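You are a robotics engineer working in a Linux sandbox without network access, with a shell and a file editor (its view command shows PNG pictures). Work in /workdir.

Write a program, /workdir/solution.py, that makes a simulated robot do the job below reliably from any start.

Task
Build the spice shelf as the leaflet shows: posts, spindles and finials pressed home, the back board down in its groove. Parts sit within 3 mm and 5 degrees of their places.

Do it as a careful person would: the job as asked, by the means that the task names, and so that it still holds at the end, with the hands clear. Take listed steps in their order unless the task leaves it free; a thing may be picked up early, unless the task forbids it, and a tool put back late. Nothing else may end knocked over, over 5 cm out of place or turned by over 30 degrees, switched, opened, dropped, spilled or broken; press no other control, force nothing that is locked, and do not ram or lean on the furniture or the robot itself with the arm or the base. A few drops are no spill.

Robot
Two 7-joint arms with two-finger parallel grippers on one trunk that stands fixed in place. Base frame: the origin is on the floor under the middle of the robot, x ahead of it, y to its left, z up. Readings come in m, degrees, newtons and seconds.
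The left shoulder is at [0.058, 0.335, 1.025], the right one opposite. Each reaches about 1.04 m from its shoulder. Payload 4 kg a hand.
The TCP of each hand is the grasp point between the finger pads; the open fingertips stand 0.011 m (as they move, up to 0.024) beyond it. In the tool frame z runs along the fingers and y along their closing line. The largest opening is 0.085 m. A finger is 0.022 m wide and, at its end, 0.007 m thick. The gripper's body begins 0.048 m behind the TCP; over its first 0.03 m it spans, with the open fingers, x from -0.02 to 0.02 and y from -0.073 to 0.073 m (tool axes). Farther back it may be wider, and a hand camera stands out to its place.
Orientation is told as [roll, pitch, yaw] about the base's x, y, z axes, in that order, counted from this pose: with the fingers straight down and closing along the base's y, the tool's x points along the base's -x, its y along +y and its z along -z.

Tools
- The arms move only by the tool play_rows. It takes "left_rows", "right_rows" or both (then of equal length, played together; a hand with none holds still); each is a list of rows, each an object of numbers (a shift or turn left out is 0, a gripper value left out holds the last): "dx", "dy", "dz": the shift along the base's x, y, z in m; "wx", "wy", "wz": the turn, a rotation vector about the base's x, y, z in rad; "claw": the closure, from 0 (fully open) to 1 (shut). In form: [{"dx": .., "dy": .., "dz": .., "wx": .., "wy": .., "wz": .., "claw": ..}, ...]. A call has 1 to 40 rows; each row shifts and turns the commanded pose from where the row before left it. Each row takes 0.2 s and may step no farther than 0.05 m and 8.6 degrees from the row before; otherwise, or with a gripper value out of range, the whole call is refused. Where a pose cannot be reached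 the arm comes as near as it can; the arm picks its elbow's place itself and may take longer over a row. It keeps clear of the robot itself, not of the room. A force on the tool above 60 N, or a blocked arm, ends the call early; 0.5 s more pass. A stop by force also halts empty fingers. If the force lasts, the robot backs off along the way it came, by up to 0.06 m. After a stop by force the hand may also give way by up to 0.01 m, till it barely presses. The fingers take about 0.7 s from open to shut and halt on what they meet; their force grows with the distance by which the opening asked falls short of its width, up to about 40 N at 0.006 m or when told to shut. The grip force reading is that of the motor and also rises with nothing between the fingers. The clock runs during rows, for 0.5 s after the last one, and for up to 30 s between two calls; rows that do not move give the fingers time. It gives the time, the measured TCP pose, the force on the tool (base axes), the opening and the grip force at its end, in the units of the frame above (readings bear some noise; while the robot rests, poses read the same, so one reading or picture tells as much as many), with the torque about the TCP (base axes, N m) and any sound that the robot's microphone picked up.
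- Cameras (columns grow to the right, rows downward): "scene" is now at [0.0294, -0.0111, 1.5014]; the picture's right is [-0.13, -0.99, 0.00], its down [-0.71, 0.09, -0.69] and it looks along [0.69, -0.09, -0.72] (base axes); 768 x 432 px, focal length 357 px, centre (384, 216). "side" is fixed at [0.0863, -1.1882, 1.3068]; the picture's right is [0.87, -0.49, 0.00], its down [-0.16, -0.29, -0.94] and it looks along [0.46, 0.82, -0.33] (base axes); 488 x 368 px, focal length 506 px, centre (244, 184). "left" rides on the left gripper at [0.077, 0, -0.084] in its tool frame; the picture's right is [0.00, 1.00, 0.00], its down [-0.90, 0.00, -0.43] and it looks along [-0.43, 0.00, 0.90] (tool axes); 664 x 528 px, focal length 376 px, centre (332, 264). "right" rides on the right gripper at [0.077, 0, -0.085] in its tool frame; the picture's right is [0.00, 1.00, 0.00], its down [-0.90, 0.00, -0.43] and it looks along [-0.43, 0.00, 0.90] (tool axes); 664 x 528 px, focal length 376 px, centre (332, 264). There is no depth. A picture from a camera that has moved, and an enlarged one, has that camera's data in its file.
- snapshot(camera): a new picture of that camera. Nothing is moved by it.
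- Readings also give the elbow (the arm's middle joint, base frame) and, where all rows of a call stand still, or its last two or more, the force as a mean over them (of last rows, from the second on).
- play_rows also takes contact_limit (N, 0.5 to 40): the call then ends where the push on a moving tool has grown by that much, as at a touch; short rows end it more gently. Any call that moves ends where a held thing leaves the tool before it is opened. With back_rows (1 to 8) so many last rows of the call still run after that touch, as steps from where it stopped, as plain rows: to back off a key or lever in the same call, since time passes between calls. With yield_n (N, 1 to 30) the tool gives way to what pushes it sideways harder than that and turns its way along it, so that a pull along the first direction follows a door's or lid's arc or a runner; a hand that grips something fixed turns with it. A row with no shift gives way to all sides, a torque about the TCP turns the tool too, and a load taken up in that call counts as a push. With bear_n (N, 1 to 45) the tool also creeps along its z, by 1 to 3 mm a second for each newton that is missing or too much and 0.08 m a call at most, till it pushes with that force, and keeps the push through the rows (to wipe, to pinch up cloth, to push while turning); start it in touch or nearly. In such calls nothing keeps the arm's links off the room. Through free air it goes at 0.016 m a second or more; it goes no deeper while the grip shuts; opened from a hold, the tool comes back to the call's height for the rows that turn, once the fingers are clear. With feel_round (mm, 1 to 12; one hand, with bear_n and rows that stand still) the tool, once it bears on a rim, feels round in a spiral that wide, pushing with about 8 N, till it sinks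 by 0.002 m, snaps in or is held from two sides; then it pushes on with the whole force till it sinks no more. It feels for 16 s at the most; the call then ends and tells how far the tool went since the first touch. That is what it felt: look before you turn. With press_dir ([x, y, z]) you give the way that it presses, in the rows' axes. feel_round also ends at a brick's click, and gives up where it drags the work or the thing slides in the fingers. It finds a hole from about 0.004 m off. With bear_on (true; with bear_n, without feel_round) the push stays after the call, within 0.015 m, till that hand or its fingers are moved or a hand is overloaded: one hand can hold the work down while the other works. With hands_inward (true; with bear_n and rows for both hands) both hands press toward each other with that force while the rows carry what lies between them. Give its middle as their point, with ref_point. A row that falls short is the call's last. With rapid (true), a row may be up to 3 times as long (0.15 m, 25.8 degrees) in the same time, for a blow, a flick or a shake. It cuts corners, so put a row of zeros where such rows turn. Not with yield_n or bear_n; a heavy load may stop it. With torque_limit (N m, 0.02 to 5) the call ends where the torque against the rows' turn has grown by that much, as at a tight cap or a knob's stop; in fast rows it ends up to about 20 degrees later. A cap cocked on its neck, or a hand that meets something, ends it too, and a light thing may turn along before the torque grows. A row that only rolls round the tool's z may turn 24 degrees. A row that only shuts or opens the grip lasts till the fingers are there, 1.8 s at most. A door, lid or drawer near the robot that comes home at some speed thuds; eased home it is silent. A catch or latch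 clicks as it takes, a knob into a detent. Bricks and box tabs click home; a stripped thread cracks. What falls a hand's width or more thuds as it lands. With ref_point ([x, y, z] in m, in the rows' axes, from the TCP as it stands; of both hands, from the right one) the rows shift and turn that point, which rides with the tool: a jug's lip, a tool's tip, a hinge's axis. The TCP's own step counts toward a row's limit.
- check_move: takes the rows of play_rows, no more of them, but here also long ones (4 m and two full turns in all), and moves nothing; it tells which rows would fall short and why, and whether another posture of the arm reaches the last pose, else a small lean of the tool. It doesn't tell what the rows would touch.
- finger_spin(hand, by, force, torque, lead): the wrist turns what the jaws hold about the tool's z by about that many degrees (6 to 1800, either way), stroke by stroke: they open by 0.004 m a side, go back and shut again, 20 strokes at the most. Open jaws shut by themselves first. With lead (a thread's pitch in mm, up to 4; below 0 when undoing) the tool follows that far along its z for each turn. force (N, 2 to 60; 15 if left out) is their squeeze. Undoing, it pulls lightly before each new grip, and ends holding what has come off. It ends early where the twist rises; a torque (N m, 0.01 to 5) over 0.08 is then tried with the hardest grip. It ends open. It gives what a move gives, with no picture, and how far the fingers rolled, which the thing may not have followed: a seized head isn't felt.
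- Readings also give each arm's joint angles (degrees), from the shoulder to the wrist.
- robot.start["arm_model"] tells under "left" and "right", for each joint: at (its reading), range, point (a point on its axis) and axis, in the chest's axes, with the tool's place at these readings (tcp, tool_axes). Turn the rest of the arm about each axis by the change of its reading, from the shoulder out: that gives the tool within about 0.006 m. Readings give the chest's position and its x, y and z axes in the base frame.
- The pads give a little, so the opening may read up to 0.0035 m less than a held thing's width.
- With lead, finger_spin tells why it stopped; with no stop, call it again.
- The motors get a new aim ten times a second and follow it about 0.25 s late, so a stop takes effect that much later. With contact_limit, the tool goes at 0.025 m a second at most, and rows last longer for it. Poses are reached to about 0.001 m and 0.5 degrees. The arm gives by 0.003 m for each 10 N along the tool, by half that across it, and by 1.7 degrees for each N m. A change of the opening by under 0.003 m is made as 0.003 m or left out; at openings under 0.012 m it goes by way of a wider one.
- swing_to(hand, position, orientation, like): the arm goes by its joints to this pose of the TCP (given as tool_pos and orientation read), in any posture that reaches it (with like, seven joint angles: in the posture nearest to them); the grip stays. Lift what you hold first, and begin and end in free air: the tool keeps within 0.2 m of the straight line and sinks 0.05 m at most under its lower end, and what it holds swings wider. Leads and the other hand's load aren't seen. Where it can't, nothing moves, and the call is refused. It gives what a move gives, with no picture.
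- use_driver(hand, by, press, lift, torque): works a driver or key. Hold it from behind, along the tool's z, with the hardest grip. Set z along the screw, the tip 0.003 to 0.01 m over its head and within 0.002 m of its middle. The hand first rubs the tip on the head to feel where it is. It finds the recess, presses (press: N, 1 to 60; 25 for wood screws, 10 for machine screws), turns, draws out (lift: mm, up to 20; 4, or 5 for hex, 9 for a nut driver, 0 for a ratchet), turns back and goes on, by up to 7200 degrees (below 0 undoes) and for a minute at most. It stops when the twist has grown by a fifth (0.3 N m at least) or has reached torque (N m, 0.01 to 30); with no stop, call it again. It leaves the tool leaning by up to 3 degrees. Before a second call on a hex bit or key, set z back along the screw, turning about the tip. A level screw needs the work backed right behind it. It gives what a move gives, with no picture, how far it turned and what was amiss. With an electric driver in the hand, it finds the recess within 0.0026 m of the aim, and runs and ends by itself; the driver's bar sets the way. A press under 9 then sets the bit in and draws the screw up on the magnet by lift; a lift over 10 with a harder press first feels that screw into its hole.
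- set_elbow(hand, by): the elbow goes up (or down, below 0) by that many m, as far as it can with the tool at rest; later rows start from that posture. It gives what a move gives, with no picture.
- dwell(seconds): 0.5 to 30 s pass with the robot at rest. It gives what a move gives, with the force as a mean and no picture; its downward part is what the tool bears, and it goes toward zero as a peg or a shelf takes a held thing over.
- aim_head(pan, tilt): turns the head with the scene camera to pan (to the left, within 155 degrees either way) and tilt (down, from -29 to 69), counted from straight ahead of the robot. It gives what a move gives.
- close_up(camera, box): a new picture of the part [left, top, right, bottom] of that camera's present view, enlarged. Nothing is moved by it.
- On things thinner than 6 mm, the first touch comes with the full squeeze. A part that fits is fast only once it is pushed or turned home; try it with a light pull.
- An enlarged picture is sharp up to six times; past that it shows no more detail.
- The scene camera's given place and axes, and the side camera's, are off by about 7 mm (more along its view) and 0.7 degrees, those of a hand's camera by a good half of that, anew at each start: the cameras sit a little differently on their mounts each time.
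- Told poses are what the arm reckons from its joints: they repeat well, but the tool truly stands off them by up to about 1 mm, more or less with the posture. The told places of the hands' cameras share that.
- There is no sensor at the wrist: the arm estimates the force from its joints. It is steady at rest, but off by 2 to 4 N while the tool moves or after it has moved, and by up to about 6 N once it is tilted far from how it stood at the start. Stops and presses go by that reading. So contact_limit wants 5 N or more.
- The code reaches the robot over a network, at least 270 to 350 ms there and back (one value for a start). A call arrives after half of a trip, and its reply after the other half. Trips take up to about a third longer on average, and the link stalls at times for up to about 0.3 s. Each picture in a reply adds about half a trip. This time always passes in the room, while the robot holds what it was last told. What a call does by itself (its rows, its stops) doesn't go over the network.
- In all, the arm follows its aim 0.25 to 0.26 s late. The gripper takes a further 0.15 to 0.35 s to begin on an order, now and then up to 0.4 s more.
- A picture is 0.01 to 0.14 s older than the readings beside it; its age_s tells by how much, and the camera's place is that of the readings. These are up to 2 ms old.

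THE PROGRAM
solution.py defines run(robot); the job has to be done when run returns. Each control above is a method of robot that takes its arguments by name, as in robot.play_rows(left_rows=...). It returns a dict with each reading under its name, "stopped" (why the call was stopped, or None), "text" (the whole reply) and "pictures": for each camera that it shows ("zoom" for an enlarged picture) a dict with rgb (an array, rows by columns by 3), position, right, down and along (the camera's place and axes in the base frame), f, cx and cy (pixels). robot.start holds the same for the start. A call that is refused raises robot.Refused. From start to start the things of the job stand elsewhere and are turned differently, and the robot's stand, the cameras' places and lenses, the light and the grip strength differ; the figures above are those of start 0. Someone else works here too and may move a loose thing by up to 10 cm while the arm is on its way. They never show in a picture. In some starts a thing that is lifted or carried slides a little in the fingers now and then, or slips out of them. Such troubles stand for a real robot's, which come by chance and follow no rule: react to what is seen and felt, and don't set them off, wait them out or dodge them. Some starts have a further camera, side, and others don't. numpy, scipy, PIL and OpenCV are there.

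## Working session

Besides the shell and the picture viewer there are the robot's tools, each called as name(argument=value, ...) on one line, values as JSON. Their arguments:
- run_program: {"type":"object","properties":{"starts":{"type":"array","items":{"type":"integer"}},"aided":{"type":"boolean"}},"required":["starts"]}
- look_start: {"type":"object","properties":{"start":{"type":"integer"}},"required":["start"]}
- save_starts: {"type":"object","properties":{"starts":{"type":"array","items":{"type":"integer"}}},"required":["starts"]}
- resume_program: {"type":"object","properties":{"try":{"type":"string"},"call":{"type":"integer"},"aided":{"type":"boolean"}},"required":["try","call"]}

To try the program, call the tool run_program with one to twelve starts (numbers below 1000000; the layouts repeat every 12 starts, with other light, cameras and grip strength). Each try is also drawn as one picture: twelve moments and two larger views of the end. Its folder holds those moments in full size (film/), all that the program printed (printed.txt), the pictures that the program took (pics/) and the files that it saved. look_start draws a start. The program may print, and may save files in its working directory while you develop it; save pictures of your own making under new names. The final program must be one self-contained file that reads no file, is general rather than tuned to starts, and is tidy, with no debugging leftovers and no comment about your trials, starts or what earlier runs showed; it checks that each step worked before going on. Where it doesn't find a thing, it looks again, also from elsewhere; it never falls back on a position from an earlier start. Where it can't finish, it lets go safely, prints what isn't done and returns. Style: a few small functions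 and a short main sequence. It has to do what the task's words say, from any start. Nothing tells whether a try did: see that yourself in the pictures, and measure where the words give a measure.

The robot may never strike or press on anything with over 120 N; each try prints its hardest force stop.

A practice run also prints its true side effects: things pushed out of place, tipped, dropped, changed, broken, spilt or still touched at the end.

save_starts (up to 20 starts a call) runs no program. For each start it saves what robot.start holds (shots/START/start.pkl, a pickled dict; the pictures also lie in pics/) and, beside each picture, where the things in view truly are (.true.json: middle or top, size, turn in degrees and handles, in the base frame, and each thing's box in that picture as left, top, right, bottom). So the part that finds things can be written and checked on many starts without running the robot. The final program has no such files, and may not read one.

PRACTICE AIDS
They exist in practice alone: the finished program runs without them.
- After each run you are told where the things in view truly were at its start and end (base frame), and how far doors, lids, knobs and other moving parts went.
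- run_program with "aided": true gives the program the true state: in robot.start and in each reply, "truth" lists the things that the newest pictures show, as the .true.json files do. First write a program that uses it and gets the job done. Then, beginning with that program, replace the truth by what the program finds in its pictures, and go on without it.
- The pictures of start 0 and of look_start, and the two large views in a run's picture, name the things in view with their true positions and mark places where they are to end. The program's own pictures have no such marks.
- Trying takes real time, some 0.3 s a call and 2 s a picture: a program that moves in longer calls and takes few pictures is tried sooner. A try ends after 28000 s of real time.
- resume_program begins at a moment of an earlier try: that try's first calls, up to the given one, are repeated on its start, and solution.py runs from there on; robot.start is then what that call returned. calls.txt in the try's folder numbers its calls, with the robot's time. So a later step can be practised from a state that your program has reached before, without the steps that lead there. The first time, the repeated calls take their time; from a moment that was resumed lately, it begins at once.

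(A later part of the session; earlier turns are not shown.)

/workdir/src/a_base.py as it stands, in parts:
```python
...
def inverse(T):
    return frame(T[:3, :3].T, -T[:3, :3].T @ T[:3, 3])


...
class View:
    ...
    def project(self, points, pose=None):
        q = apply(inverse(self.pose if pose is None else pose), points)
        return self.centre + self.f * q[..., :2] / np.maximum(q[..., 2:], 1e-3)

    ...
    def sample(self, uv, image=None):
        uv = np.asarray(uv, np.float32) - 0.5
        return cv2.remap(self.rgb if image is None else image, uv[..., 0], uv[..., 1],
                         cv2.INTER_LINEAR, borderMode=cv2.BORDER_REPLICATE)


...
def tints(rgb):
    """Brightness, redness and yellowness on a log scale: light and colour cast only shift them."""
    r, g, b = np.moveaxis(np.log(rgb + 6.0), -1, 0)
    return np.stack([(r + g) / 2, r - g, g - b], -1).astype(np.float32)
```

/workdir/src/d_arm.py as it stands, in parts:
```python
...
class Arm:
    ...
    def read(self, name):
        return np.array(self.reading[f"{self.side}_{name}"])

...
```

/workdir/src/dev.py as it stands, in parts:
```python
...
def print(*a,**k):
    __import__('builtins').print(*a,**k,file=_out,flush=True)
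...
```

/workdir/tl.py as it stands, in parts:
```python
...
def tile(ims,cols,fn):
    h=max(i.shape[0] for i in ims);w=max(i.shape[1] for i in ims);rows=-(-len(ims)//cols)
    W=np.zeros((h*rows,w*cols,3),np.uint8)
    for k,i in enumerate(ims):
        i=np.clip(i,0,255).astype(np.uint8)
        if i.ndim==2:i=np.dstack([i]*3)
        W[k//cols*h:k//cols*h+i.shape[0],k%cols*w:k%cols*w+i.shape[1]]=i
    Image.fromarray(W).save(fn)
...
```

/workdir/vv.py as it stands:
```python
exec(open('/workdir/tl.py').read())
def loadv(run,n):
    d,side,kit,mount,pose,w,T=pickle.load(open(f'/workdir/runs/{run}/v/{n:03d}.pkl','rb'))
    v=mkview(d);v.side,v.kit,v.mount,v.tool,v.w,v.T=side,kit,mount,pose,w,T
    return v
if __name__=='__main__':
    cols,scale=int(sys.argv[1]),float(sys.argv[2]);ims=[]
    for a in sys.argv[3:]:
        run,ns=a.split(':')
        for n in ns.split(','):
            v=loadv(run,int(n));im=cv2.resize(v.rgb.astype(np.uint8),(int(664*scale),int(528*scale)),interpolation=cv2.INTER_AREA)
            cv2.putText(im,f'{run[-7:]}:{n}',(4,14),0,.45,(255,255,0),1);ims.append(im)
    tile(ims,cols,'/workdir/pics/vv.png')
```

View /workdir/pics/vv.png

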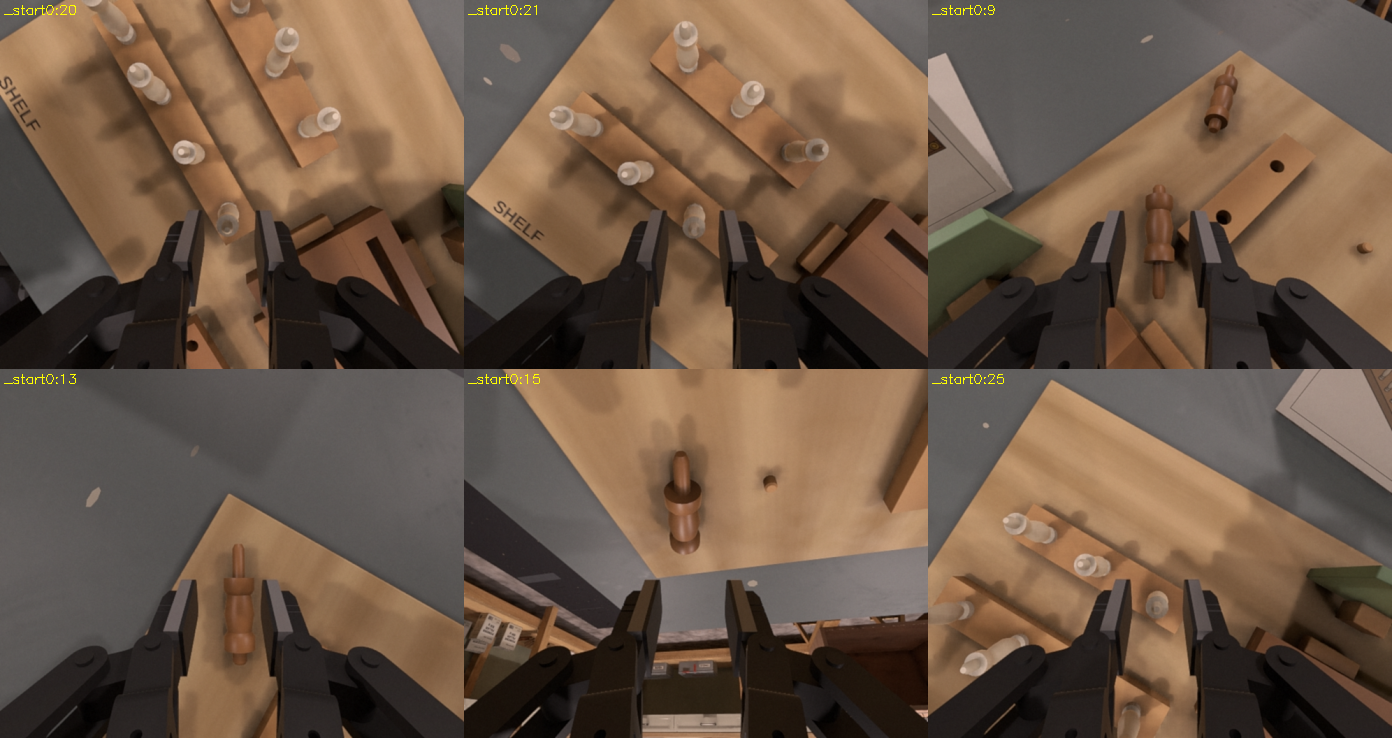

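```bash
cd /workdir && cat exp4.py | head -70; cut -c1-200 runs/008_start1/log.txt | tail -22
```

```text
def run(robot):
    sc,kit=match_kit(View(robot.start['pictures']['scene']),.77)
    l=setup(robot,'left',kit);a=setup(robot,'right',kit)
    calib(a)
    views=[]
    def snap(tag,P=None,k=3):
        views.append((tag,a.pose,a.look(P,k).__dict__))
    def side(P):
        for cam,k in (('side',6),):
            r=robot.snapshot(camera=cam);v=View(r['pictures'][cam],lambda T:inverse(a.kit)@T);c=v.project(P);h=v.size/k/2*2
            robot.close_up(camera=cam,box=np.r_[c-h,c+h].tolist());truth(r,'board')
    a.move(sight(np.array([.11,-.12,0]),leaning(15,25),.23));show(a,'look');snap('block',np.array([.11,-.12,0]),4)
    lam=8;R=turn(-np.radians(lam)*Y)@leaning(90,30)
    G=frame(R,np.array([.11,-.03,.07+.008]));print(a.strain(G),np.linalg.norm(G[:3,3]-.3095*G[:3,2]-a.shoulder))
    a.grip(.03)
    a.move(shifted(G,(-.03,0,.06)),shifted(G,Z*.04));show(a,'above');snap('above');print(mm(a.pose[:3,3]-G[:3,3]))
    a.move(G,speed=.04);show(a,'at');snap('at');side(G[:3,3])
    a.grip(.013);show(a,'loose')
    for k in range(1,6):
        a.move(shifted(G,-X*.003*k),speed=.02,loaded=True);show(a,'pull %d'%k);truth(a.reading,'back')
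    side(G[:3,3])
    a.move(shifted(G,-X*.008),speed=.02,loaded=True)
    a.grip(0);show(a,'shut');side(G[:3,3]);snap('shut')
    up=turn(-np.radians(lam)*Y)@Z
    for k in range(1,9):
        a.move(shifted(G,-X*.008+up*.005*k),speed=.02,loaded=True);show(a,'lift %d'%k);truth(a.reading,'back')
    side(G[:3,3]);snap('lifted');snap('lifted',np.array([.1,.16,.03]),4)
    P=frame(leaning(90,30),np.array([.0375,-.03,.078+.018+.015]));print(a.strain(P))
    a.move(shifted(P,Z*.02),P,speed=.05);show(a,'over');side(P[:3,3]);snap('over');snap('over',np.array([.0375,.16,.01]),4);snap('over',np.array([.0375,-.16,.01]),4)
    pickle.dump((a.kit,a.mount,views),open('views.pkl','wb'))
lift 2 t 66.6 p [100.5 -29.9  87.8] off [-0.1  0.1 -0.1] [ 0.   0.2 -0. ] F [-0.7  0.6 -1.9] w 8.1 41.0 q [  8  81 -35   4   7  83  82]
   T arched back board [0.821, -0.03, 0.806] -90.0 6 [0.761, 0.85]
lift 3 t 68.2 p [ 99.7 -30.1  92.8] off [-0.2 -0.1 -0. ] [0.2 0.1 0. ] F [-1.2 -0.  -2.1] w 8.1 41.4 q [  8  80 -36   5   7  83  82]
   T arched back board [0.821, -0.03, 0.811] -90.0 7 [0.766, 0.855]
lift 4 t 69.8 p [ 99.6 -29.7  97.2] off [ 0.4  0.3 -0.6] [0.1 0.  0.2] F [ 0.4 -1.  -3.3] w 8.1 41.9 q [  9  81 -36   3   7  84  82]
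   T arched back board [0.821, -0.03, 0.815] -90.0 7 [0.77, 0.86]
lift 5 t 71.4 p [ 98.2 -30.2 103.3] off [-0.3 -0.2  0.5] [0.1 0.  0.2] F [-0.8 -0.  -1.4] w 8.1 41.8 q [  9  80 -35   3   7  85  81]
   T arched back board [0.82, -0.031, 0.821] -90.0 7 [0.776, 0.866]
lift 6 t 73.0 p [ 98.2 -30.1 107.6] off [ 0.4 -0.1 -0.1] [ 0.1 -0.1  0.1] F [ 0.9  0.1 -2.5] w 8.1 41.8 q [  9  80 -35   2   6  86  81]
   T arched back board [0.82, -0.03, 0.826] -90.0 7 [0.781, 0.87]
lift 7 t 74.6 p [ 97.3 -30.  112.9] off [0.2 0.  0.2] [ 0.1 -0.1  0.1] F [ 1.4  0.4 -2.3] w 8.1 41.5 q [  9  80 -35   1   6  86  81]
   T arched back board [0.819, -0.03, 0.831] -90.0 7 [0.786, 0.876]
lift 8 t 76.2 p [ 96.7 -30.  117.9] off [0.3 0.  0.3] [ 0.1 -0.1  0.1] F [ 0.7  2.6 -1.6] w 8.1 41.8 q [  9  80 -35   1   6  86  81]
   T arched back board [0.818, -0.03, 0.836] -90.0 7 [0.791, 0.88]
   T arched back board [0.818, -0.03, 0.836] -90.0 7 [0.791, 0.88]
   T oak shelf board [0.715, -0.03, 0.761] -90.0 0 [0.752, 0.77]
   T shelf kit board [0.715, -0.03, 0.756] -90.0 0 [0.74, 0.772]
0.7327185979763152
over t 80.9 p [ 38.4 -30.4 111.2] off [0. 0. 0.] [0. 0. 0.] F [ 0.8  0.6 -0.1] w 8.1 41.8 q [  3  70 -36  27   5  78  75]
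   T arched back board [0.752, -0.031, 0.829] -90.0 1 [0.784, 0.873]
   T oak shelf board [0.715, -0.03, 0.761] -90.0 0 [0.752, 0.77]
   T shelf kit board [0.715, -0.03, 0.756] -90.0 0 [0.74, 0.772]
```

```bash
cd /workdir && cat > t2.py <<'EOF'
exec(open('/workdir/vv.py').read().split("if __name__")[0])
ims=[]
for run,n in (('010_start0',1),('010_start3',1),('010_start5',1)):
    v=loadv(run,n);w=loadv(run,4);kit=w.kit.copy();m=w.mount.copy()
    dz=.77-kit[2,3];kit[2,3]=.77;m[2,3]-=dz
    v.pose=inverse(kit)@v.told@m
    ys=np.arange(.2,-.2,-.0003);zs=np.arange(.08,-.02,-.0003)
    P=np.stack(np.broadcast_arrays(.106,ys[None],zs[:,None]),-1)
    im=v.sample(v.project(P)).astype(np.uint8).copy()
    for z in np.arange(.04,.08,.01): im[int(round((.08-z)/.0003)),::6]=(255,255,0)
    for y in (-.165,0,.165): im[::6,int(round((.2-y)/.0003))]=(255,255,0)
    for y in np.linspace(-.165,.165,23):
        z=.07-.026*(y/.165)**2
        cv2.circle(im,(int(round((.2-y)/.0003)),int(round((.08-z)/.0003))),2,(255,0,0),-1)
    ims.append(im)
    t=tints(v.rgb);Q=np.stack(np.broadcast_arrays(.106,np.linspace(-.1,.1,20)[None],np.linspace(.01,.05,10)[:,None]),-1)
    print(np.percentile((v.sample(v.project(Q),t)[...,1:]-w.tray_tint).reshape(-1,2),[2,50,98],axis=0).T)
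tile(ims,1,'pics/t2.png')
EOF
python3 t2.py
```

```text
[[-0.2957 -0.2681  0.1799]
 [ 0.0306  0.0602  0.2642]]
[[-0.2953 -0.2636  0.1701]
 [ 0.0207  0.071   0.2755]]
[[-0.3072 -0.2758  0.0382]
 [-0.0017  0.0517  0.0946]]
```

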